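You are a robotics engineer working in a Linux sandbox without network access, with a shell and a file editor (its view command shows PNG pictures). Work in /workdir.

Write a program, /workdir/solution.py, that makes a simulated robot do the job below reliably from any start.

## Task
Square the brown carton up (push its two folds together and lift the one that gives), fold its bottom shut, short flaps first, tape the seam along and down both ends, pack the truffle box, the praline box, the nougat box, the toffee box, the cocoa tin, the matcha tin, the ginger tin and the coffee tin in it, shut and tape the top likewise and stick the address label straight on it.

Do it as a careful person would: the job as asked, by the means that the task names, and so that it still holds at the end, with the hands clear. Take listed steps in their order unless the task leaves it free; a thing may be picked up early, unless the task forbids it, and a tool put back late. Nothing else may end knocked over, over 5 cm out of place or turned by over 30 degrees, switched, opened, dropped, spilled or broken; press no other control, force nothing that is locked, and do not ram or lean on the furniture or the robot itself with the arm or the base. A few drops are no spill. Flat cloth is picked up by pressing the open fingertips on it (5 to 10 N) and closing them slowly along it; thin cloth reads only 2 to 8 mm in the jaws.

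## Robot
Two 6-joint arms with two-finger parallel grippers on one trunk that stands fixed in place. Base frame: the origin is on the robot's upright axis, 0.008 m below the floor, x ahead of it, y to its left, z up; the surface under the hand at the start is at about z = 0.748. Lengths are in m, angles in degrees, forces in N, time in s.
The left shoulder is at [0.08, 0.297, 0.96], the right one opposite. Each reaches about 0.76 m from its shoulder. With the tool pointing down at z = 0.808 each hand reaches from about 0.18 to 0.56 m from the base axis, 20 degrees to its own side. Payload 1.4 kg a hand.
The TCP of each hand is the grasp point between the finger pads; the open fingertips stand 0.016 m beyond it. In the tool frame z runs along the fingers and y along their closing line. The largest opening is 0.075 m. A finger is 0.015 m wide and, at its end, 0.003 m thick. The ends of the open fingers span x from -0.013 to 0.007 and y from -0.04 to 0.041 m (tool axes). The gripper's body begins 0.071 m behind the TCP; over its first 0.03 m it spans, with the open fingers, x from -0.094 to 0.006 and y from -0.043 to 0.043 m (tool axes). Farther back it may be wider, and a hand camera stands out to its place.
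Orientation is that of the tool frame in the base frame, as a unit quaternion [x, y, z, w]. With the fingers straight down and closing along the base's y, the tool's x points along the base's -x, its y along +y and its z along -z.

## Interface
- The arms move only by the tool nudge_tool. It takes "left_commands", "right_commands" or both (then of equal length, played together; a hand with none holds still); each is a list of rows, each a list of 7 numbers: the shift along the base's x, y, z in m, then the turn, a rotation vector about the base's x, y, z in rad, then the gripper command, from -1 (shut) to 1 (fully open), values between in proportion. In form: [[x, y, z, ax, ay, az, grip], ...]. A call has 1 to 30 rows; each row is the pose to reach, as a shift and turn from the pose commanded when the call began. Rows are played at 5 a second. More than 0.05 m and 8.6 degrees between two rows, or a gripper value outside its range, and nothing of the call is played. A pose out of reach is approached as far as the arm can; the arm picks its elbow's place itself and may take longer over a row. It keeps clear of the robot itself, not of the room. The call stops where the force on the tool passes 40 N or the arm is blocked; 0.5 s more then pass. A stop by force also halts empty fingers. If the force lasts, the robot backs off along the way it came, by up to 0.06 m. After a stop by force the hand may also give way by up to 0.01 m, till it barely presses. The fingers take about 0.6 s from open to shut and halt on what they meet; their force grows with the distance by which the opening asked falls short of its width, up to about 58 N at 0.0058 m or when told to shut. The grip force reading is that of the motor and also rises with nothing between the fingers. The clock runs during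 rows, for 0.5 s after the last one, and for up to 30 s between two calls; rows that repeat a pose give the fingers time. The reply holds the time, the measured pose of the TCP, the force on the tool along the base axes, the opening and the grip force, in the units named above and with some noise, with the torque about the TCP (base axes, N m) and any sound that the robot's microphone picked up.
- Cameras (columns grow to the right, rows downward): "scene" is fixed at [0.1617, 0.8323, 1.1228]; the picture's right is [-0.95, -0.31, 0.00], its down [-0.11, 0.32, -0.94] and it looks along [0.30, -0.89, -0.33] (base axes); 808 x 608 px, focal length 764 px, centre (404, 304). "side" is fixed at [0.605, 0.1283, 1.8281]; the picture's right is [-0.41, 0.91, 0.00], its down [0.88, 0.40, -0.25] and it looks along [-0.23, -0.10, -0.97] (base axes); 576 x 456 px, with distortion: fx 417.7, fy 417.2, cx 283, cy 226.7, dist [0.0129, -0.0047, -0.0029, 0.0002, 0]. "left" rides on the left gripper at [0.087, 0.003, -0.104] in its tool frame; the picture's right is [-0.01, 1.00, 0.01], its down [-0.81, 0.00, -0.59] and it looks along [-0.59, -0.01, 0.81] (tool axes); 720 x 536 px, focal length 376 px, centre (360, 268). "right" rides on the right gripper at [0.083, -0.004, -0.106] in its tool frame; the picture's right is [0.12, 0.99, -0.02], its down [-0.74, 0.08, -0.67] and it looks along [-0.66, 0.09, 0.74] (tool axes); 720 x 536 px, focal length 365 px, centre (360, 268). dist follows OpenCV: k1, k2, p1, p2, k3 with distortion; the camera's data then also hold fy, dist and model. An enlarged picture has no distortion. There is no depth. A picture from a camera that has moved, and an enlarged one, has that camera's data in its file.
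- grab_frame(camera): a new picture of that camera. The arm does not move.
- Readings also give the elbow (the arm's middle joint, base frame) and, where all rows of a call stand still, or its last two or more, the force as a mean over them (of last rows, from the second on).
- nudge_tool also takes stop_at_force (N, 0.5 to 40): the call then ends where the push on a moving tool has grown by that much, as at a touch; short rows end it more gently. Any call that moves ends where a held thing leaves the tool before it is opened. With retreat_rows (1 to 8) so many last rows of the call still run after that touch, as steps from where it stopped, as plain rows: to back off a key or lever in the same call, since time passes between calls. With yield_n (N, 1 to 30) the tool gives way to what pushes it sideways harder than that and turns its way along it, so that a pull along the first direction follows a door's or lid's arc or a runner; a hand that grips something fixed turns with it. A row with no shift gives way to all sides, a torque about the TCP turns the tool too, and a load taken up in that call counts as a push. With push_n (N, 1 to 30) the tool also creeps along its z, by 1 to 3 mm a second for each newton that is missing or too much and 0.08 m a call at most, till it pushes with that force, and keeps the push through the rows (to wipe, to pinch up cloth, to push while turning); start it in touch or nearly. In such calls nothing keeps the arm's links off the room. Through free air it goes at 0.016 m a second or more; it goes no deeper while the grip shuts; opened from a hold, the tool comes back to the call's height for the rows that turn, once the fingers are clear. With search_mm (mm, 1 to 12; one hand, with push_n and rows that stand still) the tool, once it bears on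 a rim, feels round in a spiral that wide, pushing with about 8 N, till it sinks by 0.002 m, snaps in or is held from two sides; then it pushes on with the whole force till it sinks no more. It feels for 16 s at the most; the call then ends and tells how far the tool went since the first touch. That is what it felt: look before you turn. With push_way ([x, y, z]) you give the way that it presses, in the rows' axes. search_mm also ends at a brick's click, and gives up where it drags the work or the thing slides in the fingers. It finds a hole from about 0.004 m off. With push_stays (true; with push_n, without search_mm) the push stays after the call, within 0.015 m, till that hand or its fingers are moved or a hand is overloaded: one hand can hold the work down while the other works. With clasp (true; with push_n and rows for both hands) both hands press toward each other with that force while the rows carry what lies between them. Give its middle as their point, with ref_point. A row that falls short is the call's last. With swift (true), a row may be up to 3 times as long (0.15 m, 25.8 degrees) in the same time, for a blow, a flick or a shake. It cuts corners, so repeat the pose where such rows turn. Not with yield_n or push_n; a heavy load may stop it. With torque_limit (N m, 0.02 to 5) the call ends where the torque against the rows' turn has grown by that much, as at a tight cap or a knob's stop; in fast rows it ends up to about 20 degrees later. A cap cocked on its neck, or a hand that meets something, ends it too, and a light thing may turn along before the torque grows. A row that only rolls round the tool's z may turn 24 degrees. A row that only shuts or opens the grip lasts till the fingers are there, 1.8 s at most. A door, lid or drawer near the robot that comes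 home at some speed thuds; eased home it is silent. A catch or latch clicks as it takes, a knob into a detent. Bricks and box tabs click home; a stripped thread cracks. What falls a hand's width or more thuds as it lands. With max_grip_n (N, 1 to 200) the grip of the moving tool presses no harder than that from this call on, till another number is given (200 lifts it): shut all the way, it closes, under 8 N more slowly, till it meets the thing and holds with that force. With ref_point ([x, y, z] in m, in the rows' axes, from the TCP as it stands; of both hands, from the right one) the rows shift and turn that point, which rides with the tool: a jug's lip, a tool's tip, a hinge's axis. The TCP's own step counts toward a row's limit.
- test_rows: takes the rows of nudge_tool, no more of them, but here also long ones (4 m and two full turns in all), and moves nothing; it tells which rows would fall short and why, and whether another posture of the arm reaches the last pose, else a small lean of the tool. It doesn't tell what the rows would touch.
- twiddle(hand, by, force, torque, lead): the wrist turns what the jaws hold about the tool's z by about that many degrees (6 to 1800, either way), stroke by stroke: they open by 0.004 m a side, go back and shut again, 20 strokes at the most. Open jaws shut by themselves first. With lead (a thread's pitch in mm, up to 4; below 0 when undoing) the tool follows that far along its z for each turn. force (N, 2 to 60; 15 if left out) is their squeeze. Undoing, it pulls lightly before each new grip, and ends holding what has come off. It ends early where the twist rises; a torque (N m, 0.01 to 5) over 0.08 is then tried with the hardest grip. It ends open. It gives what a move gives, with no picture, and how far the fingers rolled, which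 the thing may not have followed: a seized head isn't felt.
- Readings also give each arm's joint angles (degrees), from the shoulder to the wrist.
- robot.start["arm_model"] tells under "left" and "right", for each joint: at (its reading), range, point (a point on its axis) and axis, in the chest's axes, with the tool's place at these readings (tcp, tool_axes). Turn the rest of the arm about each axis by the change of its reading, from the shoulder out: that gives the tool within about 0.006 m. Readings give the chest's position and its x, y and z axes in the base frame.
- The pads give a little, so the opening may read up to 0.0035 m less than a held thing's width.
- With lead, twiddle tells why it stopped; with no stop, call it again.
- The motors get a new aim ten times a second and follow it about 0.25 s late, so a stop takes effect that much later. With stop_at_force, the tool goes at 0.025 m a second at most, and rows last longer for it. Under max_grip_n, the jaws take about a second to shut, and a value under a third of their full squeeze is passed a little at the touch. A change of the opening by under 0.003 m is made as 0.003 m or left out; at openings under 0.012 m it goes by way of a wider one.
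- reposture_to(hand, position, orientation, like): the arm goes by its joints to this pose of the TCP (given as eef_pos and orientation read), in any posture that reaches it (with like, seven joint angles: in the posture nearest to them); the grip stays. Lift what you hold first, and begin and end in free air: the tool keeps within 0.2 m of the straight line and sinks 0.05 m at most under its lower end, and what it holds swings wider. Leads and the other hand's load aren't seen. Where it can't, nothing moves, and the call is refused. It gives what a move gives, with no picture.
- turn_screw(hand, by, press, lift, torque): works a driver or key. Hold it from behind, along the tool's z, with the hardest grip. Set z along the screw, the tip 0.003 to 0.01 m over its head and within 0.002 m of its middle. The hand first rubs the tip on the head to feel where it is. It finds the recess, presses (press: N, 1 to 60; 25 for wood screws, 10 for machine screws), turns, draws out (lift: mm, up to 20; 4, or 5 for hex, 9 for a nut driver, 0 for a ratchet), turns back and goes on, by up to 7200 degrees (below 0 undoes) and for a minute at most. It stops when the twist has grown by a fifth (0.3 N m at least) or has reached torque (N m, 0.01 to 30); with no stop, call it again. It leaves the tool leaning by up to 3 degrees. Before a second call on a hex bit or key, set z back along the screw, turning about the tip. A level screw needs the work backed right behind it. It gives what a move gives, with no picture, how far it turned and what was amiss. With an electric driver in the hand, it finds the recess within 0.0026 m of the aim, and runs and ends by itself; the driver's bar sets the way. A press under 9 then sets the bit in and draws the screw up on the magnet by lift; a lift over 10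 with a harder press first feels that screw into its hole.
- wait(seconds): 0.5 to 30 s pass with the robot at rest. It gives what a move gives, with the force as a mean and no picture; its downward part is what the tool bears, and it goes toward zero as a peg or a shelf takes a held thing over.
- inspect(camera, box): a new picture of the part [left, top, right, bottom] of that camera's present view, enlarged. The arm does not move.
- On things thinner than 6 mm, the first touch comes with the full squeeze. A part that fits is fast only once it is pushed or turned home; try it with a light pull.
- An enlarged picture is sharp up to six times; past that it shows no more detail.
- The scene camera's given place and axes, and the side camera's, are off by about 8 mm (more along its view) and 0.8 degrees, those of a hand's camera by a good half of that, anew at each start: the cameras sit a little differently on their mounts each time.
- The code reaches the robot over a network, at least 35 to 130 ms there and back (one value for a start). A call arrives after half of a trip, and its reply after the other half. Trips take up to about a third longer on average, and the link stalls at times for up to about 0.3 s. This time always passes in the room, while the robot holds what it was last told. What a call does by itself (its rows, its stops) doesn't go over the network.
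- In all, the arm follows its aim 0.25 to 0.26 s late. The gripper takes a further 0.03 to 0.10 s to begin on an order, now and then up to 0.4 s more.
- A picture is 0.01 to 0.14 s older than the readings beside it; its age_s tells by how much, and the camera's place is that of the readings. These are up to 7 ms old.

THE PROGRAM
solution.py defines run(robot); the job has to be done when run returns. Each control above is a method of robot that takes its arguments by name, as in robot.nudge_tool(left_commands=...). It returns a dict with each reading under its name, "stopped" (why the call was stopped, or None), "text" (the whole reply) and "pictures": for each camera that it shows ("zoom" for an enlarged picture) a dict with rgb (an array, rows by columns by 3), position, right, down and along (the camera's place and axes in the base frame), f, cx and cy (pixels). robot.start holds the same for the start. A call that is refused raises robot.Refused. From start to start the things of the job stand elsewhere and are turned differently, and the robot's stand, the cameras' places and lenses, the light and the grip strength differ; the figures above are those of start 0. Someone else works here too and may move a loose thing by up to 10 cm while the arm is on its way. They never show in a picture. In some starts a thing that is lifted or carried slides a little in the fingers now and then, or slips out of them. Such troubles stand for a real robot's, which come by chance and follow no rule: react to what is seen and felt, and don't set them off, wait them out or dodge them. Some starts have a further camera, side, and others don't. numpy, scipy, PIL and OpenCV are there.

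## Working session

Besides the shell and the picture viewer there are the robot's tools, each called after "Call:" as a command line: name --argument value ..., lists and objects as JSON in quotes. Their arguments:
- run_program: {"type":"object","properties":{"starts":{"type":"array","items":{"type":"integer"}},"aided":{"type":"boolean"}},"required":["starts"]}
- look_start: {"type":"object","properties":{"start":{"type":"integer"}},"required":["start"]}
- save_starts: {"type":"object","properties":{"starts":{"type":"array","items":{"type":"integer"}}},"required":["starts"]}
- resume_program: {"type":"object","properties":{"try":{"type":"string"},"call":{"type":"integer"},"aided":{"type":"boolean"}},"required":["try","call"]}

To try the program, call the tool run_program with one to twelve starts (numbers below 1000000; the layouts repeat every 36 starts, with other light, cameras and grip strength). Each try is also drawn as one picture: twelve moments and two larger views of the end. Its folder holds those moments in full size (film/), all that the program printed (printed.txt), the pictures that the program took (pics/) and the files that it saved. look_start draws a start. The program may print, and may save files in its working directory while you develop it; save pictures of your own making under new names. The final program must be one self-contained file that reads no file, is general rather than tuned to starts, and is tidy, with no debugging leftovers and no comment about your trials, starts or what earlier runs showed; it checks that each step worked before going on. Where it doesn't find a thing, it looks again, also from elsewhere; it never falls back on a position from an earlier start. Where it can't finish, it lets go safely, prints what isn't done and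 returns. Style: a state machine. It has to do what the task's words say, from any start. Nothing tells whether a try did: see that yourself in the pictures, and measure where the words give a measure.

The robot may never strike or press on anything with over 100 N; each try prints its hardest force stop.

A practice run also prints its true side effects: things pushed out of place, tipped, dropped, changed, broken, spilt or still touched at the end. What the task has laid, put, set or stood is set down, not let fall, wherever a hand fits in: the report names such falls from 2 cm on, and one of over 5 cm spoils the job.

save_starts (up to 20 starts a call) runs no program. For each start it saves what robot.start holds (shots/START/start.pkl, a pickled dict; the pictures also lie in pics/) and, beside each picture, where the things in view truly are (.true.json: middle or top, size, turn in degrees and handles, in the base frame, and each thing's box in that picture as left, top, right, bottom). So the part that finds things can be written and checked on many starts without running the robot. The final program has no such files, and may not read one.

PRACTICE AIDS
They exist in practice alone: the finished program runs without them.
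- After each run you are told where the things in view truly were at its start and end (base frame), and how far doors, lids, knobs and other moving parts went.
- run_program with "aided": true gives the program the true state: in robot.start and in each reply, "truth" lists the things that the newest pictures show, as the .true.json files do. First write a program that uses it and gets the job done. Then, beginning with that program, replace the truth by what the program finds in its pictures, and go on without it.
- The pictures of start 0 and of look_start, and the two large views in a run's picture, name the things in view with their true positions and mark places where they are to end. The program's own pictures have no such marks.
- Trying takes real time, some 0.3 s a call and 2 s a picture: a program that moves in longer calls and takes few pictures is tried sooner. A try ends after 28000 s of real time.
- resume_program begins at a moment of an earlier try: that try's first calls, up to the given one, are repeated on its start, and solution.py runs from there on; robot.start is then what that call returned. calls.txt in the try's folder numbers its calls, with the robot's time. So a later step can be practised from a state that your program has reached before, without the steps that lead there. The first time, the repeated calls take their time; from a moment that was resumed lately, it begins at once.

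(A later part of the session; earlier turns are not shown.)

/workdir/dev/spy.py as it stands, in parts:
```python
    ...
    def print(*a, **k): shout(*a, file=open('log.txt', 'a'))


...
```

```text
truly, at the start (base frame, m): brown carton middle [0.361, -0.04, 0.734], turned -95.0 degrees; truffle box middle [0.33, 0.179, 0.75], turned -170.0 degrees; brown carton inside top [0.317, -0.037, 0.816], turned -95.0 degrees; praline box middle [0.5, 0.298, 0.75], turned 22.0 degrees; nougat box middle [0.629, 0.146, 0.75], turned 110.0 degrees; toffee box middle [0.556, 0.201, 0.75], turned 126.0 degrees; cocoa tin middle [0.455, 0.203, 0.751], turned 30.0 degrees; matcha tin middle [0.408, 0.385, 0.751], turned -54.0 degrees; ginger tin middle [0.581, -0.011, 0.751], turned -101.0 degrees; coffee tin middle [0.458, 0.124, 0.751], turned 52.0 degrees; address label middle [0.329, -0.555, 0.807], turned -100.0 degrees; brown carton back wall middle [0.348, -0.2, 0.744], turned to 178.0 degrees (shut 90.0, open 0.0); brown carton back bottom flap middle [0.257, -0.192, 0.744], turned to 0.0 degrees (shut 90.0, open 0.0); brown carton front bottom flap middle [0.27, -0.033, 0.734], turned to 0.0 degrees (shut 90.0, open 0.0); brown carton left bottom flap middle [0.277, 0.002, 0.741], turned to 0.0 degrees (shut 90.0, open 0.0); brown carton left wall middle [0.364, -0.005, 0.741], turned to 2.0 degrees (shut 90.0, open 0.0)
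truly, at the end (base frame, m): brown carton middle [0.456, -0.049, 0.785], turned -55.0 degrees; truffle box middle [0.418, -0.045, 0.756], turned -53.0 degrees; brown carton inside top [0.389, -0.096, 0.74], turned -55.0 degrees; praline box middle [0.358, -0.151, 0.756], turned -54.0 degrees; nougat box middle [0.33, -0.11, 0.757], turned -144.0 degrees; toffee box middle [0.449, -0.084, 0.756], turned 37.0 degrees; cocoa tin middle [0.373, -0.081, 0.757], turned 97.0 degrees; matcha tin middle [0.359, -0.126, 0.793], turned 51.0 degrees; ginger tin middle [0.403, -0.121, 0.757], turned -157.0 degrees; coffee tin middle [0.424, -0.081, 0.793], turned -24.0 degrees; address label middle [0.359, -0.123, 0.837], turned 35.0 degrees; label feeder middle [0.361, -0.561, 0.77], turned -100.0 degrees; red tape gun middle [0.478, -0.388, 0.761], turned -18.0 degrees; brown carton right top flap middle [0.433, -0.162, 0.831], turned to 90.9 degrees (shut 90.0, open 0.0); brown carton back top flap middle [0.359, -0.125, 0.835], turned to 90.2 degrees (shut 90.0, open 0.0); brown carton back wall middle [0.326, -0.148, 0.785], turned to 92.4 degrees (shut 90.0, open 0.0)
truly, parts that move: brown carton back wall turns from 90 (shut) to 0 (open) degrees: 178 at the start, 86.5 to 178 on the way, 92.4 at the end; brown carton back bottom flap turns from 90 (shut) to 0 (open) degrees: 0 at the start, -13.8 to 90.4 on the way, 90 at the end; brown carton front bottom flap turns from 90 (shut) to 0 (open) degrees: 0 at the start, -1.5 to 90.4 on the way, 90 at the end; brown carton left bottom flap turns from 90 (shut) to 0 (open) degrees: 0 at the start, -0.7 to 161.7 on the way, 89.7 at the end; brown carton left wall turns from 90 (shut) to 0 (open) degrees: 2 at the start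, 2 to 135 on the way, 87.6 at the end; brown carton back top flap turns from 90 (shut) to 0 (open) degrees: 0 at the start, -15.4 to 90.3 on the way, 90.2 at the end; brown carton left top flap turns from 90 (shut) to 0 (open) degrees: 0 at the start, -0.9 to 162.6 on the way, 94.3 at the end; brown carton right bottom flap turns from 90 (shut) to 0 (open) degrees: -0 at the start, -0.1 to 155.3 on the way, 89.7 at the end
tape: the tape gun slipped from the jaws
The carton is packed, taped and labelled.

start 663: the program ran to its end; ended at 1967 s after 1124 calls; force stops 0; side effects: none; picture: runs/141_start663/film.png
truly, at the start (base frame, m): brown carton middle [0.489, 0.029, 0.735], turned -80.0 degrees; truffle box middle [0.711, 0.058, 0.752], turned 112.0 degrees; brown carton inside top [0.445, 0.021, 0.817], turned -80.0 degrees; praline box middle [0.601, 0.381, 0.752], turned 154.0 degrees; nougat box middle [0.51, 0.219, 0.752], turned -12.0 degrees; toffee box middle [0.386, 0.269, 0.752], turned -41.0 degrees; cocoa tin middle [0.695, 0.206, 0.752], turned -115.0 degrees; matcha tin middle [0.776, 0.199, 0.752], turned 170.0 degrees; ginger tin middle [0.421, 0.415, 0.752], turned -55.0 degrees; coffee tin middle [0.481, 0.341, 0.752], turned 147.0 degrees; address label middle [0.571, -0.491, 0.809], turned -83.0 degrees; brown carton front bottom flap middle [0.399, 0.013, 0.735], turned to 0.0 degrees (shut 90.0, open 0.0); brown carton left bottom flap middle [0.397, 0.048, 0.742], turned to 0.0 degrees (shut 90.0, open 0.0); brown carton back bottom flap middle [0.428, -0.144, 0.745], turned to 0.0 degrees (shut 90.0, open 0.0); brown carton right bottom flap middle [0.438, -0.178, 0.738], turned to -0.0 degrees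 (shut 90.0, open 0.0); brown carton left wall middle [0.483, 0.064, 0.742], turned to 2.0 degrees (shut 90.0, open 0.0)
truly, at the end (base frame, m): brown carton middle [0.541, -0.063, 0.786], turned -44.0 degrees; truffle box middle [0.545, -0.101, 0.758], turned 47.0 degrees; brown carton inside top [0.485, -0.122, 0.741], turned -44.0 degrees; praline box middle [0.467, -0.183, 0.758], turned 47.0 degrees; nougat box middle [0.431, -0.149, 0.758], turned 47.0 degrees; toffee box middle [0.509, -0.067, 0.757], turned 47.0 degrees; cocoa tin middle [0.515, -0.093, 0.794], turned 168.0 degrees; matcha tin middle [0.462, -0.155, 0.794], turned -132.0 degrees; ginger tin middle [0.468, -0.107, 0.758], turned 77.0 degrees; coffee tin middle [0.505, -0.14, 0.758], turned 76.0 degrees; address label middle [0.457, -0.159, 0.839], turned 46.0 degrees; brown carton back wall middle [0.433, -0.186, 0.786], turned to 92.4 degrees (shut 90.0, open 0.0); brown carton back top flap middle [0.461, -0.156, 0.836], turned to 90.4 degrees (shut 90.0, open 0.0); label feeder middle [0.603, -0.487, 0.771], turned -83.0 degrees; brown carton right top flap middle [0.541, -0.178, 0.829], turned to 96.0 degrees (shut 90.0, open 0.0); red tape gun middle [0.586, -0.316, 0.763], turned 36.0 degrees
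truly, parts that move: brown carton front bottom flap turns from 90 (shut) to 0 (open) degrees: 0 at the start, -0.8 to 90.4 on the way, 90 at the end; brown carton left bottom flap turns from 90 (shut) to 0 (open) degrees: 0 at the start, -0.1 to 158 on the way, 89.7 at the end; brown carton back bottom flap turns from 90 (shut) to 0 (open) degrees: 0 at the start, -15.6 to 90.4 on the way, 90 at the end; brown carton right bottom flap turns from 90 (shut) to 0 (open) degrees: -0 at the start, -0.6 to 163.4 on the way, 89.9 at the end; brown carton left wall turns from 90 (shut) to 0 (open) degrees: 2 at the start, 2 to 130.1 on the way, 87.6 at the end; brown carton back wall turns from 90 (shut) to 0 (open) degrees: 178 at the start, 86.4 to 178 on the way, 92.4 at the end; brown carton right wall turns from 90 (shut) to 0 (open) degrees: 2 at the start, 2 to 135 on the way, 87.6 at the end; brown carton left top flap turns from 90 (shut) to 0 (open) degrees: 0 at the start, -0.9 to 166.6 on the way, 95.8 at the end
tape: the tape gun slipped from the jaws
pack: the truffle box was not seen where it had been
The carton is packed, taped and labelled.

start 664: the program ran to its end; ended at 1561 s after 925 calls; force stops 0; side effects: none; picture: runs/141_start664/film.png
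truly, at the start (base frame, m): brown carton middle [0.524, 0.122, 0.732], turned -88.0 degrees; truffle box middle [0.633, 0.481, 0.748], turned 115.0 degrees; brown carton inside top [0.479, 0.12, 0.814], turned -88.0 degrees; praline box middle [0.325, 0.273, 0.748], turned 4.0 degrees; nougat box middle [0.494, 0.364, 0.748], turned -11.0 degrees; toffee box middle [0.394, 0.357, 0.748], turned 31.0 degrees; cocoa tin middle [0.636, 0.35, 0.749], turned 40.0 degrees; matcha tin middle [0.447, 0.525, 0.749], turned 150.0 degrees; ginger tin middle [0.331, 0.178, 0.749], turned 91.0 degrees; coffee tin middle [0.318, 0.484, 0.749], turned -8.0 degrees; address label middle [0.513, -0.418, 0.805], turned -68.0 degrees; brown carton back bottom flap middle [0.438, -0.041, 0.741], turned to 0.0 degrees (shut 90.0, open 0.0); brown carton right bottom flap middle [0.443, -0.076, 0.735], turned to -0.0 degrees (shut 90.0, open 0.0); brown carton front bottom flap middle [0.433, 0.119, 0.732], turned to 0.0 degrees (shut 90.0, open 0.0); brown carton left bottom flap middle [0.435, 0.154, 0.739], turned to 0.0 degrees (shut 90.0, open 0.0); brown carton back wall middle [0.529, -0.038, 0.741], turned to 178.0 degrees (shut 90.0, open 0.0)
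truly, at the end (base frame, m): brown carton middle [0.522, 0.025, 0.783], turned -44.0 degrees; truffle box middle [0.525, -0.012, 0.754], turned 48.0 degrees; brown carton inside top [0.466, -0.034, 0.738], turned -44.0 degrees; praline box middle [0.489, 0.022, 0.754], turned 138.0 degrees; nougat box middle [0.447, -0.094, 0.754], turned -134.0 degrees; toffee box middle [0.411, -0.06, 0.754], turned 136.0 degrees; cocoa tin middle [0.487, -0.052, 0.754], turned -5.0 degrees; matcha tin middle [0.495, -0.007, 0.79], turned -38.0 degrees; ginger tin middle [0.444, -0.071, 0.79], turned -152.0 degrees; coffee tin middle [0.451, -0.018, 0.754], turned 124.0 degrees; address label middle [0.439, -0.066, 0.835], turned 47.0 degrees; label feeder middle [0.544, -0.406, 0.768], turned -68.0 degrees; red tape gun middle [0.521, -0.235, 0.759], turned 2.0 degrees; brown carton back wall middle [0.414, -0.097, 0.783], turned to 92.4 degrees (shut 90.0, open 0.0); brown carton back top flap middle [0.442, -0.068, 0.833], turned to 90.4 degrees (shut 90.0, open 0.0); brown carton right top flap middle [0.522, -0.09, 0.825], turned to 96.0 degrees (shut 90.0, open 0.0)
truly, parts that move: brown carton back bottom flap turns from 90 (shut) to 0 (open) degrees: 0 at the start, -10.7 to 90.3 on the way, 90 at the end; brown carton right bottom flap turns from 90 (shut) to 0 (open) degrees: -0 at the start, -0.4 to 157.6 on the way, 89.8 at the end; brown carton front bottom flap turns from 90 (shut) to 0 (open) degrees: 0 at the start, 0 to 90.4 on the way, 90 at the end; brown carton left bottom flap turns from 90 (shut) to 0 (open) degrees: 0 at the start, -0.5 to 162.5 on the way, 89.7 at the end; brown carton back wall turns from 90 (shut) to 0 (open) degrees: 178 at the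 start, 85.8 to 178 on the way, 92.4 at the end; brown carton left wall turns from 90 (shut) to 0 (open) degrees: 2 at the start, 2 to 135 on the way, 87.6 at the end; brown carton left top flap turns from 90 (shut) to 0 (open) degrees: 0 at the start, -0.5 to 167.5 on the way, 95.8 at the end; brown carton right wall turns from 90 (shut) to 0 (open) degrees: 2 at the start, 2 to 130.2 on the way, 87.6 at the end
The carton is packed, taped and labelled.

start 665: the program ran to its end; ended at 2038 s after 1179 calls; force stops 0; side effects: none; picture: runs/141_start665/film.png
truly, at the start (base frame, m): brown carton middle [0.413, 0.167, 0.748], turned -93.0 degrees; truffle box middle [0.431, 0.367, 0.765], turned 62.0 degrees; brown carton inside top [0.369, 0.169, 0.83], turned -93.0 degrees; praline box middle [0.475, 0.581, 0.765], turned -74.0 degrees; nougat box middle [0.336, 0.454, 0.765], turned 69.0 degrees; toffee box middle [0.558, 0.425, 0.765], turned 17.0 degrees; cocoa tin middle [0.62, 0.54, 0.765], turned 155.0 degrees; matcha tin middle [0.289, 0.508, 0.765], turned -33.0 degrees; ginger tin middle [0.623, 0.29, 0.765], turned -167.0 degrees; coffee tin middle [0.443, 0.471, 0.765], turned 75.0 degrees; address label middle [0.5, -0.354, 0.822], turned -88.0 degrees; brown carton back bottom flap middle [0.315, 0.011, 0.758], turned to 0.0 degrees (shut 90.0, open 0.0); brown carton right bottom flap middle [0.317, -0.024, 0.751], turned to -0.0 degrees (shut 90.0, open 0.0); brown carton back wall middle [0.406, 0.007, 0.758], turned to 178.0 degrees (shut 90.0, open 0.0); brown carton right wall middle [0.405, -0.028, 0.751], turned to 2.0 degrees (shut 90.0, open 0.0); brown carton front bottom flap middle [0.322, 0.171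, 0.748], turned to 0.0 degrees (shut 90.0, open 0.0)
truly, at the end (base frame, m): brown carton middle [0.518, 0.025, 0.799], turned -43.0 degrees; truffle box middle [0.412, -0.054, 0.771], turned 137.0 degrees; praline box middle [0.519, -0.011, 0.771], turned -132.0 degrees; nougat box middle [0.483, 0.023, 0.771], turned 138.0 degrees; toffee box middle [0.443, -0.094, 0.77], turned -133.0 degrees; cocoa tin middle [0.452, -0.013, 0.771], turned -77.0 degrees; matcha tin middle [0.485, -0.049, 0.771], turned -69.0 degrees; ginger tin middle [0.487, -0.001, 0.807], turned 129.0 degrees; coffee tin middle [0.437, -0.066, 0.807], turned 125.0 degrees; address label middle [0.441, -0.075, 0.852], turned 49.0 degrees; label feeder middle [0.534, -0.352, 0.784], turned -88.0 degrees; brown carton back wall middle [0.412, -0.1, 0.799], turned to 92.3 degrees (shut 90.0, open 0.0); brown carton back top flap middle [0.439, -0.07, 0.85], turned to 90.3 degrees (shut 90.0, open 0.0); brown carton right top flap middle [0.52, -0.09, 0.844], turned to 92.7 degrees (shut 90.0, open 0.0); brown carton left wall middle [0.379, 0.042, 0.799], turned to 87.7 degrees (shut 90.0, open 0.0); brown carton right wall middle [0.551, -0.117, 0.799], turned to 87.7 degrees (shut 90.0, open 0.0)
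truly, parts that move: brown carton back bottom flap turns from 90 (shut) to 0 (open) degrees: 0 at the start, -9 to 90.4 on the way, 90 at the end; brown carton right bottom flap turns from 90 (shut) to 0 (open) degrees: -0 at the start, -0 to 160.4 on the way, 89.7 at the end; brown carton back wall turns from 90 (shut) to 0 (open) degrees: 178 at the start, 45 to 178 on the way, 92.3 at the end; brown carton right wall turns from 90 (shut) to 0 (open) degrees: 2 at the start, 2 to 132.1 on the way, 87.7 at the end; brown carton front bottom flap turns from 90 (shut) to 0 (open) degrees: 0 at the start, -0.8 to 90.3 on the way, 90 at the end; brown carton right top flap turns from 90 (shut) to 0 (open) degrees: -0 at the start, -1.1 to 163.2 on the way, 92.7 at the end; brown carton left bottom flap turns from 90 (shut) to 0 (open) degrees: 0 at the start, 0 to 155.2 on the way, 89.7 at the end; brown carton left wall turns from 90 (shut) to 0 (open) degrees: 2 at the start, 2 to 132.1 on the way, 87.7 at the end
survey: the coffee tin is not to be found
fold: the hands cannot slide the carton
fold: the hands cannot slide the carton
fold: the hands cannot slide the carton
fold: the hands cannot slide the carton
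fold: the hands cannot slide the carton
return_gun: the tape gun slipped from the jaws
The carton is packed, taped and labelled.

start 666: the program ran to its end; ended at 1659 s after 994 calls; force stops 0; side effects: none; picture: runs/141_start666/film.png
truly, at the start (base frame, m): brown carton middle [0.442, 0.023, 0.745], turned -84.0 degrees; truffle box middle [0.652, 0.363, 0.761], turned 21.0 degrees; brown carton inside top [0.397, 0.019, 0.826], turned -84.0 degrees; praline box middle [0.315, 0.266, 0.761], turned -94.0 degrees; nougat box middle [0.591, 0.239, 0.761], turned -50.0 degrees; toffee box middle [0.339, 0.345, 0.761], turned -179.0 degrees; cocoa tin middle [0.359, 0.438, 0.761], turned -59.0 degrees; matcha tin middle [0.484, 0.328, 0.761], turned 76.0 degrees; ginger tin middle [0.422, 0.436, 0.761], turned -155.0 degrees; coffee tin middle [0.638, 0.085, 0.761], turned 37.0 degrees; address label middle [0.461, -0.463, 0.818], turned -91.0 degrees; red tape gun middle [0.453, -0.325, 0.772], turned 14.0 degrees; label feeder middle [0.494, -0.464, 0.78], turned -91.0 degrees; brown carton right bottom flap middle [0.373, -0.179, 0.748], turned to -0.0 degrees (shut 90.0, open 0.0); brown carton back bottom flap middle [0.366, -0.145, 0.754], turned to 0.0 degrees (shut 90.0, open 0.0); brown carton left bottom flap middle [0.351, 0.05, 0.751], turned to 0.0 degrees (shut 90.0, open 0.0)
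truly, at the end (base frame, m): brown carton middle [0.55, -0.07, 0.795], turned -45.0 degrees; truffle box middle [0.551, -0.107, 0.767], turned -44.0 degrees; brown carton inside top [0.492, -0.128, 0.751], turned -45.0 degrees; nougat box middle [0.473, -0.189, 0.767], turned -134.0 degrees; toffee box middle [0.438, -0.154, 0.767], turned -44.0 degrees; cocoa tin middle [0.479, -0.113, 0.767], turned -26.0 degrees; matcha tin middle [0.472, -0.165, 0.803], turned 124.0 degrees; ginger tin middle [0.526, -0.107, 0.803], turned 136.0 degrees; coffee tin middle [0.515, -0.147, 0.768], turned -13.0 degrees; address label middle [0.46, -0.163, 0.848], turned 45.0 degrees; label feeder middle [0.494, -0.464, 0.78], turned -91.0 degrees; red tape gun middle [0.45, -0.343, 0.772], turned -1.0 degrees; brown carton back wall middle [0.439, -0.191, 0.795], turned to 92.4 degrees (shut 90.0, open 0.0); brown carton back top flap middle [0.468, -0.162, 0.846], turned to 90.4 degrees (shut 90.0, open 0.0); brown carton right top flap middle [0.548, -0.185, 0.838], turned to 96.5 degrees (shut 90.0, open 0.0); brown carton back bottom flap middle [0.468, -0.162, 0.745], turned to 90.0 degrees (shut 90.0, open 0.0)
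truly, parts that move: brown carton right bottom flap turns from 90 (shut) to 0 (open) degrees: -0 at the start, -0.1 to 155.5 on the way, 89.7 at the end; brown carton back bottom flap turns from 90 (shut) to 0 (open) degrees: 0 at the start, -12.6 to 90.3 on the way, 90 at the end; brown carton left bottom flap turns from 90 (shut) to 0 (open) degrees: 0 at the start, -0.6 to 159.9 on the way, 89.7 at the end; brown carton back wall turns from 90 (shut) to 0 (open) degrees: 178 at the start, 85.9 to 178 on the way, 92.4 at the end; brown carton front bottom flap turns from 90 (shut) to 0 (open) degrees: 0 at the start, -0.9 to 90.3 on the way, 90 at the end; brown carton left wall turns from 90 (shut) to 0 (open) degrees: 2 at the start, 2 to 135 on the way, 87.6 at the end; brown carton right wall turns from 90 (shut) to 0 (open) degrees: 2 at the start, 2 to 127.5 on the way, 87.6 at the end; brown carton back top flap turns from 90 (shut) to 0 (open) degrees: 0 at the start, -8.7 to 90.5 on the way, 90.4 at the end
pack: the cocoa tin slipped from the jaws
tape: the tape gun slid in the jaws
The carton is packed, taped and labelled.

start 667: the program ran to its end; ended at 1581 s after 983 calls; force stops 0; side effects: none; picture: runs/141_start667/film.png
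truly, at the start (base frame, m): brown carton middle [0.384, 0.155, 0.744], turned -73.0 degrees; truffle box middle [0.269, 0.327, 0.76], turned -170.0 degrees; brown carton inside top [0.342, 0.141, 0.826], turned -73.0 degrees; praline box middle [0.608, 0.138, 0.76], turned -50.0 degrees; nougat box middle [0.555, 0.471, 0.76], turned 29.0 degrees; toffee box middle [0.468, 0.406, 0.76], turned 89.0 degrees; cocoa tin middle [0.269, 0.423, 0.761], turned -67.0 degrees; matcha tin middle [0.29, 0.534, 0.761], turned -170.0 degrees; ginger tin middle [0.627, 0.274, 0.761], turned 98.0 degrees; coffee tin middle [0.348, 0.401, 0.761], turned -29.0 degrees; address label middle [0.435, -0.362, 0.818], turned -90.0 degrees; brown carton back bottom flap middle [0.345, -0.025, 0.754], turned to 0.0 degrees (shut 90.0, open 0.0); brown carton front bottom flap middle [0.297, 0.127, 0.744], turned to 0.0 degrees (shut 90.0, open 0.0); brown carton back wall middle [0.432, 0.002, 0.754], turned to 178.0 degrees (shut 90.0, open 0.0); brown carton left bottom flap middle [0.291, 0.162, 0.751], turned to 0.0 degrees (shut 90.0, open 0.0); brown carton left wall middle [0.374, 0.188, 0.751], turned to 2.0 degrees (shut 90.0, open 0.0)
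truly, at the end (base frame, m): brown carton middle [0.578, -0.006, 0.795], turned -43.0 degrees; truffle box middle [0.545, -0.012, 0.766], turned -131.0 degrees; brown carton inside top [0.522, -0.066, 0.75], turned -43.0 degrees; praline box middle [0.469, -0.094, 0.766], turned 48.0 degrees; nougat box middle [0.581, -0.046, 0.767], turned -41.0 degrees; toffee box middle [0.505, -0.128, 0.766], turned 48.0 degrees; cocoa tin middle [0.506, -0.055, 0.767], turned 5.0 degrees; matcha tin middle [0.553, -0.043, 0.803], turned 128.0 degrees; ginger tin middle [0.5, -0.103, 0.803], turned -143.0 degrees; coffee tin middle [0.544, -0.087, 0.767], turned -72.0 degrees; address label middle [0.5, -0.106, 0.847], turned 47.0 degrees; label feeder middle [0.468, -0.362, 0.78], turned -90.0 degrees; red tape gun middle [0.417, -0.239, 0.771], turned 14.0 degrees; brown carton back wall middle [0.471, -0.131, 0.795], turned to 92.4 degrees (shut 90.0, open 0.0); brown carton back top flap middle [0.499, -0.101, 0.845], turned to 90.2 degrees (shut 90.0, open 0.0); brown carton right top flap middle [0.579, -0.121, 0.841], turned to 91.0 degrees (shut 90.0, open 0.0)
truly, parts that move: brown carton back bottom flap turns from 90 (shut) to 0 (open) degrees: 0 at the start, -14.4 to 90.4 on the way, 90 at the end; brown carton front bottom flap turns from 90 (shut) to 0 (open) degrees: 0 at the start, -0.5 to 90.3 on the way, 90 at the end; brown carton back wall turns from 90 (shut) to 0 (open) degrees: 178 at the start, 86.9 to 178 on the way, 92.4 at the end; brown carton left bottom flap turns from 90 (shut) to 0 (open) degrees: 0 at the start, -0.1 to 156 on the way, 89.7 at the end; brown carton left wall turns from 90 (shut) to 0 (open) degrees: 2 at the start, 2 to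 129.1 on the way, 87.6 at the end; brown carton back top flap turns from 90 (shut) to 0 (open) degrees: 0 at the start, -1.2 to 90.3 on the way, 90.2 at the end; brown carton left top flap turns from 90 (shut) to 0 (open) degrees: 0 at the start, -0.5 to 165.8 on the way, 96.1 at the end; brown carton right bottom flap turns from 90 (shut) to 0 (open) degrees: -0 at the start, -0 to 161.7 on the way, 89.7 at the end
The carton is packed, taped and labelled.

start 668: the program ran to its end; ended at 1689 s after 1029 calls; force stops 0; side effects: none; picture: runs/141_start668/film.png
truly, at the start (base frame, m): brown carton middle [0.433, 0.081, 0.745], turned -93.0 degrees; truffle box middle [0.445, 0.57, 0.762], turned 60.0 degrees; brown carton inside top [0.388, 0.083, 0.827], turned -93.0 degrees; praline box middle [0.558, 0.275, 0.762], turned -111.0 degrees; nougat box middle [0.674, 0.324, 0.762], turned -161.0 degrees; toffee box middle [0.49, 0.368, 0.762], turned 86.0 degrees; cocoa tin middle [0.663, 0.247, 0.762], turned 21.0 degrees; matcha tin middle [0.468, 0.494, 0.762], turned -45.0 degrees; ginger tin middle [0.596, 0.019, 0.762], turned 144.0 degrees; coffee tin middle [0.61, 0.506, 0.762], turned -67.0 degrees; address label middle [0.547, -0.433, 0.819], turned -87.0 degrees; brown carton back bottom flap middle [0.333, -0.074, 0.755], turned to 0.0 degrees (shut 90.0, open 0.0); brown carton front bottom flap middle [0.341, 0.086, 0.745], turned to 0.0 degrees (shut 90.0, open 0.0); brown carton back wall middle [0.424, -0.079, 0.755], turned to 178.0 degrees (shut 90.0, open 0.0); brown carton left bottom flap middle [0.347, 0.121, 0.752], turned to 0.0 degrees (shut 90.0, open 0.0); brown carton left wall middle [0.434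, 0.116, 0.752], turned to 2.0 degrees (shut 90.0, open 0.0)
truly, at the end (base frame, m): brown carton middle [0.44, -0.13, 0.796], turned 135.0 degrees; truffle box middle [0.477, -0.123, 0.767], turned -44.0 degrees; brown carton inside top [0.499, -0.073, 0.751], turned 135.0 degrees; praline box middle [0.518, -0.012, 0.767], turned -44.0 degrees; nougat box middle [0.552, -0.049, 0.768], turned 137.0 degrees; toffee box middle [0.438, -0.091, 0.768], turned 135.0 degrees; cocoa tin middle [0.481, -0.052, 0.768], turned 160.0 degrees; matcha tin middle [0.472, -0.104, 0.804], turned -40.0 degrees; ginger tin middle [0.522, -0.085, 0.768], turned 92.0 degrees; coffee tin middle [0.523, -0.04, 0.804], turned 156.0 degrees; address label middle [0.473, -0.107, 0.848], turned 42.0 degrees; label feeder middle [0.58, -0.431, 0.781], turned -87.0 degrees; brown carton front top flap middle [0.469, -0.101, 0.846], turned to 90.4 degrees (shut 90.0, open 0.0); red tape gun middle [0.567, -0.242, 0.773], turned 8.0 degrees; brown carton left top flap middle [0.549, -0.126, 0.836], turned to 99.5 degrees (shut 90.0, open 0.0); brown carton left wall middle [0.579, -0.153, 0.796], turned to 87.6 degrees (shut 90.0, open 0.0)
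truly, parts that move: brown carton back bottom flap turns from 90 (shut) to 0 (open) degrees: 0 at the start, -11.9 to 90.3 on the way, 90 at the end; brown carton front bottom flap turns from 90 (shut) to 0 (open) degrees: 0 at the start, 0 to 90.3 on the way, 90 at the end; brown carton back wall turns from 90 (shut) to 0 (open) degrees: 178 at the start, 87 to 178 on the way, 92.4 at the end; brown carton left bottom flap turns from 90 (shut) to 0 (open) degrees: 0 at the start, -0.5 to 160.6 on the way, 89.7 at the end; brown carton left wall turns from 90 (shut) to 0 (open) degrees: 2 at the start, 2 to 135 on the way, 87.6 at the end; brown carton back top flap turns from 90 (shut) to 0 (open) degrees: 0 at the start, -9 to 90.3 on the way, 90.3 at the end; brown carton right bottom flap turns from 90 (shut) to 0 (open) degrees: -0 at the start, -0 to 156.2 on the way, 89.7 at the end; brown carton right wall turns from 90 (shut) to 0 (open) degrees: 2 at the start, 2 to 131.4 on the way, 87.6 at the end
gather: the cocoa tin slipped from the jaws
return_gun: the tape gun slipped from the jaws
The carton is packed, taped and labelled.

start 669: the program ran to its end; ended at 1843 s after 1091 calls; force stops 0; side effects: none; picture: runs/141_start669/film.png
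truly, at the start (base frame, m): brown carton middle [0.457, 0.169, 0.734], turned -93.0 degrees; truffle box middle [0.707, 0.349, 0.75], turned 2.0 degrees; brown carton inside top [0.412, 0.171, 0.815], turned -93.0 degrees; praline box middle [0.551, 0.579, 0.75], turned -89.0 degrees; nougat box middle [0.542, 0.335, 0.75], turned -119.0 degrees; toffee box middle [0.362, 0.427, 0.75], turned 7.0 degrees; cocoa tin middle [0.439, 0.396, 0.75], turned -94.0 degrees; matcha tin middle [0.617, 0.311, 0.75], turned 17.0 degrees; ginger tin middle [0.637, 0.022, 0.75], turned 13.0 degrees; coffee tin middle [0.66, 0.222, 0.75], turned 117.0 degrees; address label middle [0.566, -0.371, 0.807], turned -114.0 degrees; brown carton back bottom flap middle [0.358, 0.014, 0.743], turned to 0.0 degrees (shut 90.0, open 0.0); brown carton right bottom flap middle [0.36, -0.021, 0.737], turned to -0.0 degrees (shut 90.0, open 0.0); brown carton back wall middle [0.449, 0.009, 0.743], turned to 178.0 degrees (shut 90.0, open 0.0); brown carton front bottom flap middle [0.365, 0.174, 0.734], turned to 0.0 degrees (shut 90.0, open 0.0); brown carton left bottom flap middle [0.371, 0.208, 0.74], turned to 0.0 degrees (shut 90.0, open 0.0)
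truly, at the end (base frame, m): brown carton middle [0.332, -0.087, 0.784], turned 124.0 degrees; truffle box middle [0.458, -0.028, 0.756], turned -53.0 degrees; praline box middle [0.427, 0.011, 0.756], turned 37.0 degrees; nougat box middle [0.364, -0.091, 0.756], turned 124.0 degrees; toffee box middle [0.341, -0.047, 0.756], turned 124.0 degrees; cocoa tin middle [0.367, -0.069, 0.792], turned -81.0 degrees; matcha tin middle [0.431, -0.019, 0.792], turned -61.0 degrees; ginger tin middle [0.412, -0.06, 0.756], turned -36.0 degrees; coffee tin middle [0.389, -0.016, 0.756], turned -123.0 degrees; address label middle [0.364, -0.066, 0.837], turned 34.0 degrees; label feeder middle [0.596, -0.384, 0.769], turned -114.0 degrees; brown carton left top flap middle [0.439, -0.103, 0.827], turned to 96.0 degrees (shut 90.0, open 0.0); brown carton left wall middle [0.463, -0.135, 0.784], turned to 87.7 degrees (shut 90.0, open 0.0); brown carton front top flap middle [0.365, -0.064, 0.835], turned to 90.3 degrees (shut 90.0, open 0.0); red tape gun middle [0.514, -0.195, 0.761], turned 17.0 degrees; brown carton right wall middle [0.332, 0.058, 0.784], turned to 87.7 degrees (shut 90.0, open 0.0)
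truly, parts that move: brown carton back bottom flap turns from 90 (shut) to 0 (open) degrees: 0 at the start, -15.3 to 90.3 on the way, 90 at the end; brown carton right bottom flap turns from 90 (shut) to 0 (open) degrees: -0 at the start, -0.1 to 154.7 on the way, 89.7 at the end; brown carton back wall turns from 90 (shut) to 0 (open) degrees: 178 at the start, 48.3 to 178 on the way, 92.3 at the end; brown carton front bottom flap turns from 90 (shut) to 0 (open) degrees: 0 at the start, -1.5 to 90.3 on the way, 90 at the end; brown carton left bottom flap turns from 90 (shut) to 0 (open) degrees: 0 at the start, 0 to 158.1 on the way, 89.7 at the end; brown carton back top flap turns from 90 (shut) to 0 (open) degrees: 0 at the start, -8.7 to 90.4 on the way, 90.3 at the end; brown carton right wall turns from 90 (shut) to 0 (open) degrees: 2 at the start, 2 to 131.7 on the way, 87.7 at the end; brown carton left wall turns from 90 (shut) to 0 (open) degrees: 2 at the start, 2 to 135 on the way, 87.7 at the end
prepare: the tape gun slipped from the jaws
pack: the truffle box has shifted
pack: the coffee tin slipped from the jaws
pack: the ginger tin slipped from the jaws
tape: the roller is stuck
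The carton is packed, taped and labelled.

start 670: the program ran to its end; ended at 1584 s after 998 calls; force stops 0; side effects: none; picture: runs/141_start670/film.png
truly, at the start (base frame, m): brown carton middle [0.444, 0.029, 0.749], turned -96.0 degrees; truffle box middle [0.593, 0.365, 0.765], turned 72.0 degrees; brown carton inside top [0.4, 0.033, 0.831], turned -96.0 degrees; praline box middle [0.275, -0.038, 0.765], turned 7.0 degrees; nougat box middle [0.495, 0.199, 0.765], turned -179.0 degrees; toffee box middle [0.492, 0.289, 0.765], turned 3.0 degrees; cocoa tin middle [0.431, 0.405, 0.766], turned 40.0 degrees; matcha tin middle [0.685, 0.186, 0.766], turned 53.0 degrees; ginger tin middle [0.373, 0.221, 0.766], turned 0.0 degrees; coffee tin middle [0.575, 0.184, 0.766], turned 120.0 degrees; address label middle [0.385, -0.539, 0.822], turned -60.0 degrees; brown carton back bottom flap middle [0.338, -0.121, 0.758], turned to 0.0 degrees (shut 90.0, open 0.0); brown carton right bottom flap middle [0.339, -0.157, 0.752], turned to -0.0 degrees (shut 90.0, open 0.0); brown carton front bottom flap middle [0.354, 0.038, 0.749], turned to 0.0 degrees (shut 90.0, open 0.0); brown carton left bottom flap middle [0.361, 0.072, 0.756], turned to 0.0 degrees (shut 90.0, open 0.0); brown carton back wall middle [0.429, -0.13, 0.758], turned to 178.0 degrees (shut 90.0, open 0.0)
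truly, at the end (base frame, m): brown carton middle [0.429, -0.185, 0.799], turned 135.0 degrees; truffle box middle [0.539, -0.101, 0.771], turned -43.0 degrees; brown carton inside top [0.487, -0.128, 0.755], turned 135.0 degrees; praline box middle [0.426, -0.147, 0.771], turned 135.0 degrees; nougat box middle [0.504, -0.066, 0.771], turned -133.0 degrees; toffee box middle [0.461, -0.182, 0.771], turned -45.0 degrees; cocoa tin middle [0.457, -0.153, 0.807], turned 155.0 degrees; matcha tin middle [0.466, -0.106, 0.772], turned -174.0 degrees; ginger tin middle [0.515, -0.096, 0.807], turned -127.0 degrees; coffee tin middle [0.502, -0.14, 0.771], turned 81.0 degrees; address label middle [0.453, -0.158, 0.852], turned 46.0 degrees; label feeder middle [0.414, -0.523, 0.785], turned -60.0 degrees; red tape gun middle [0.508, -0.342, 0.776], turned 8.0 degrees; brown carton front top flap middle [0.458, -0.157, 0.85], turned to 90.3 degrees (shut 90.0, open 0.0); brown carton left top flap middle [0.537, -0.181, 0.843], turned to 94.3 degrees (shut 90.0, open 0.0); brown carton left wall middle [0.567, -0.208, 0.799], turned to 87.6 degrees (shut 90.0, open 0.0)
truly, parts that move: brown carton back bottom flap turns from 90 (shut) to 0 (open) degrees: 0 at the start, -13.9 to 90.3 on the way, 90 at the end; brown carton right bottom flap turns from 90 (shut) to 0 (open) degrees: -0 at the start, -0.6 to 160.8 on the way, 89.9 at the end; brown carton front bottom flap turns from 90 (shut) to 0 (open) degrees: 0 at the start, -0.2 to 90.3 on the way, 90 at the end; brown carton left bottom flap turns from 90 (shut) to 0 (open) degrees: 0 at the start, -0.1 to 154.1 on the way, 89.7 at the end; brown carton back wall turns from 90 (shut) to 0 (open) degrees: 178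 at the start, 86.5 to 178 on the way, 92.4 at the end; brown carton right wall turns from 90 (shut) to 0 (open) degrees: 2 at the start, 2 to 135 on the way, 87.6 at the end; brown carton left wall turns from 90 (shut) to 0 (open) degrees: 2 at the start, 2 to 125.8 on the way, 87.6 at the end; brown carton left top flap turns from 90 (shut) to 0 (open) degrees: 0 at the start, -2.6 to 166.2 on the way, 94.3 at the end
prepare: the ginger tin was not seen where it had been
The carton is packed, taped and labelled.
```

```bash
cd /workdir; cat dev/sheet.py; python3 dev/sheet.py 141 995 660 661 662 663 664 && cp /tmp/g.png /tmp/g1.png; python3 dev/sheet.py 141 665 666 667 668 669 670 && cp /tmp/g.png /tmp/g2.png; python3 -c "
from PIL import Image
print(Image.open('/tmp/g1.png').size)"; ls runs/141_start665 runs/141_start665/film; ls runs/141_start665/pics | wc -l
```

```text
import sys,glob,os,cv2,numpy as np
def crop(f,W=250):
    im=cv2.imread(f); h=cv2.cvtColor(im,cv2.COLOR_BGR2HSV)
    m=((h[...,0]>8)&(h[...,0]<28)&(h[...,1]>85)&(h[...,2]>40)).astype(np.uint8)
    m=cv2.morphologyEx(m,cv2.MORPH_OPEN,np.ones((9,9)))
    n,l,s,c=cv2.connectedComponentsWithStats(m); i=1+s[1:,4].argmax(); x,y,w,hh=s[i,:4]; r=int(max(w,hh)*.55)
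    im=np.pad(im,((400,400),(400,400),(0,0))); cx,cy=x+w//2+400,y+hh//2+400
    im=cv2.resize(im[cy-r:cy+r,cx-r:cx+r],(W,W),interpolation=cv2.INTER_AREA)
    return np.clip(im*(190/np.percentile(im.max(2),80)),0,255).astype(np.uint8)
rows=[]
for s in sys.argv[2:]:
    fs=sorted(glob.glob('/workdir/runs/%s_start%s/pics/*.png'%(sys.argv[1],s)),key=lambda f:int(os.path.basename(f).split('_')[0]))
    ns=[int(os.path.basename(f).split('_')[0]) for f in fs]
    G=[i for i in range(1,len(fs)-3) if ns[i]-ns[i-1]>33 and 'left' in fs[i] and 'right' in fs[i+1]]
    T=[i for i in G if 'scene' in fs[i-1] and 'left' in fs[i-2]]; L=[i for i in G if 'right' in fs[i-1]]
    if not T: print(s,'none'); continue
    b=[i for i in T if ns[i]<ns[T[0]]+250][-1]; t=T[-1]
    print(s,[ns[i] for i in T],[ns[i] for i in L])
    r=np.hstack([crop(fs[k]) for k in (b,b+1,b+3,t,t+1,t+3,(L or [t])[-1]+1)]); cv2.putText(r,s,(2,16),0,.6,(0,0,255),2); rows.append(r)
cv2.imwrite('/tmp/g.png',np.vstack(rows))
995 [480, 1112] [1196]
660 [537, 1054] [1104]
661 [391, 1017, 1083] [1140]
662 [407, 999] [1071]
663 [468, 1080] [1137]
664 [344, 877] [927]
665 [503, 1092] [1159]
666 [345, 943] [995]
667 [417, 928] [980]
668 [389, 954] [1007]
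669 [413] [1110]
670 [396, 964] [1019]
(1750, 1500)
runs/141_start665:
calls.txt
film
film.png
pics
printed.txt
solution.py

runs/141_start665/film:
00_0s.png
01_512s.png
02_745s.png
03_1030s.png
04_1440s.png
05_1520s.png
06_1602s.png
07_1638s.png
08_1797s.png
09_1942s.png
10_1967s.png
11_2038s.png
702
```

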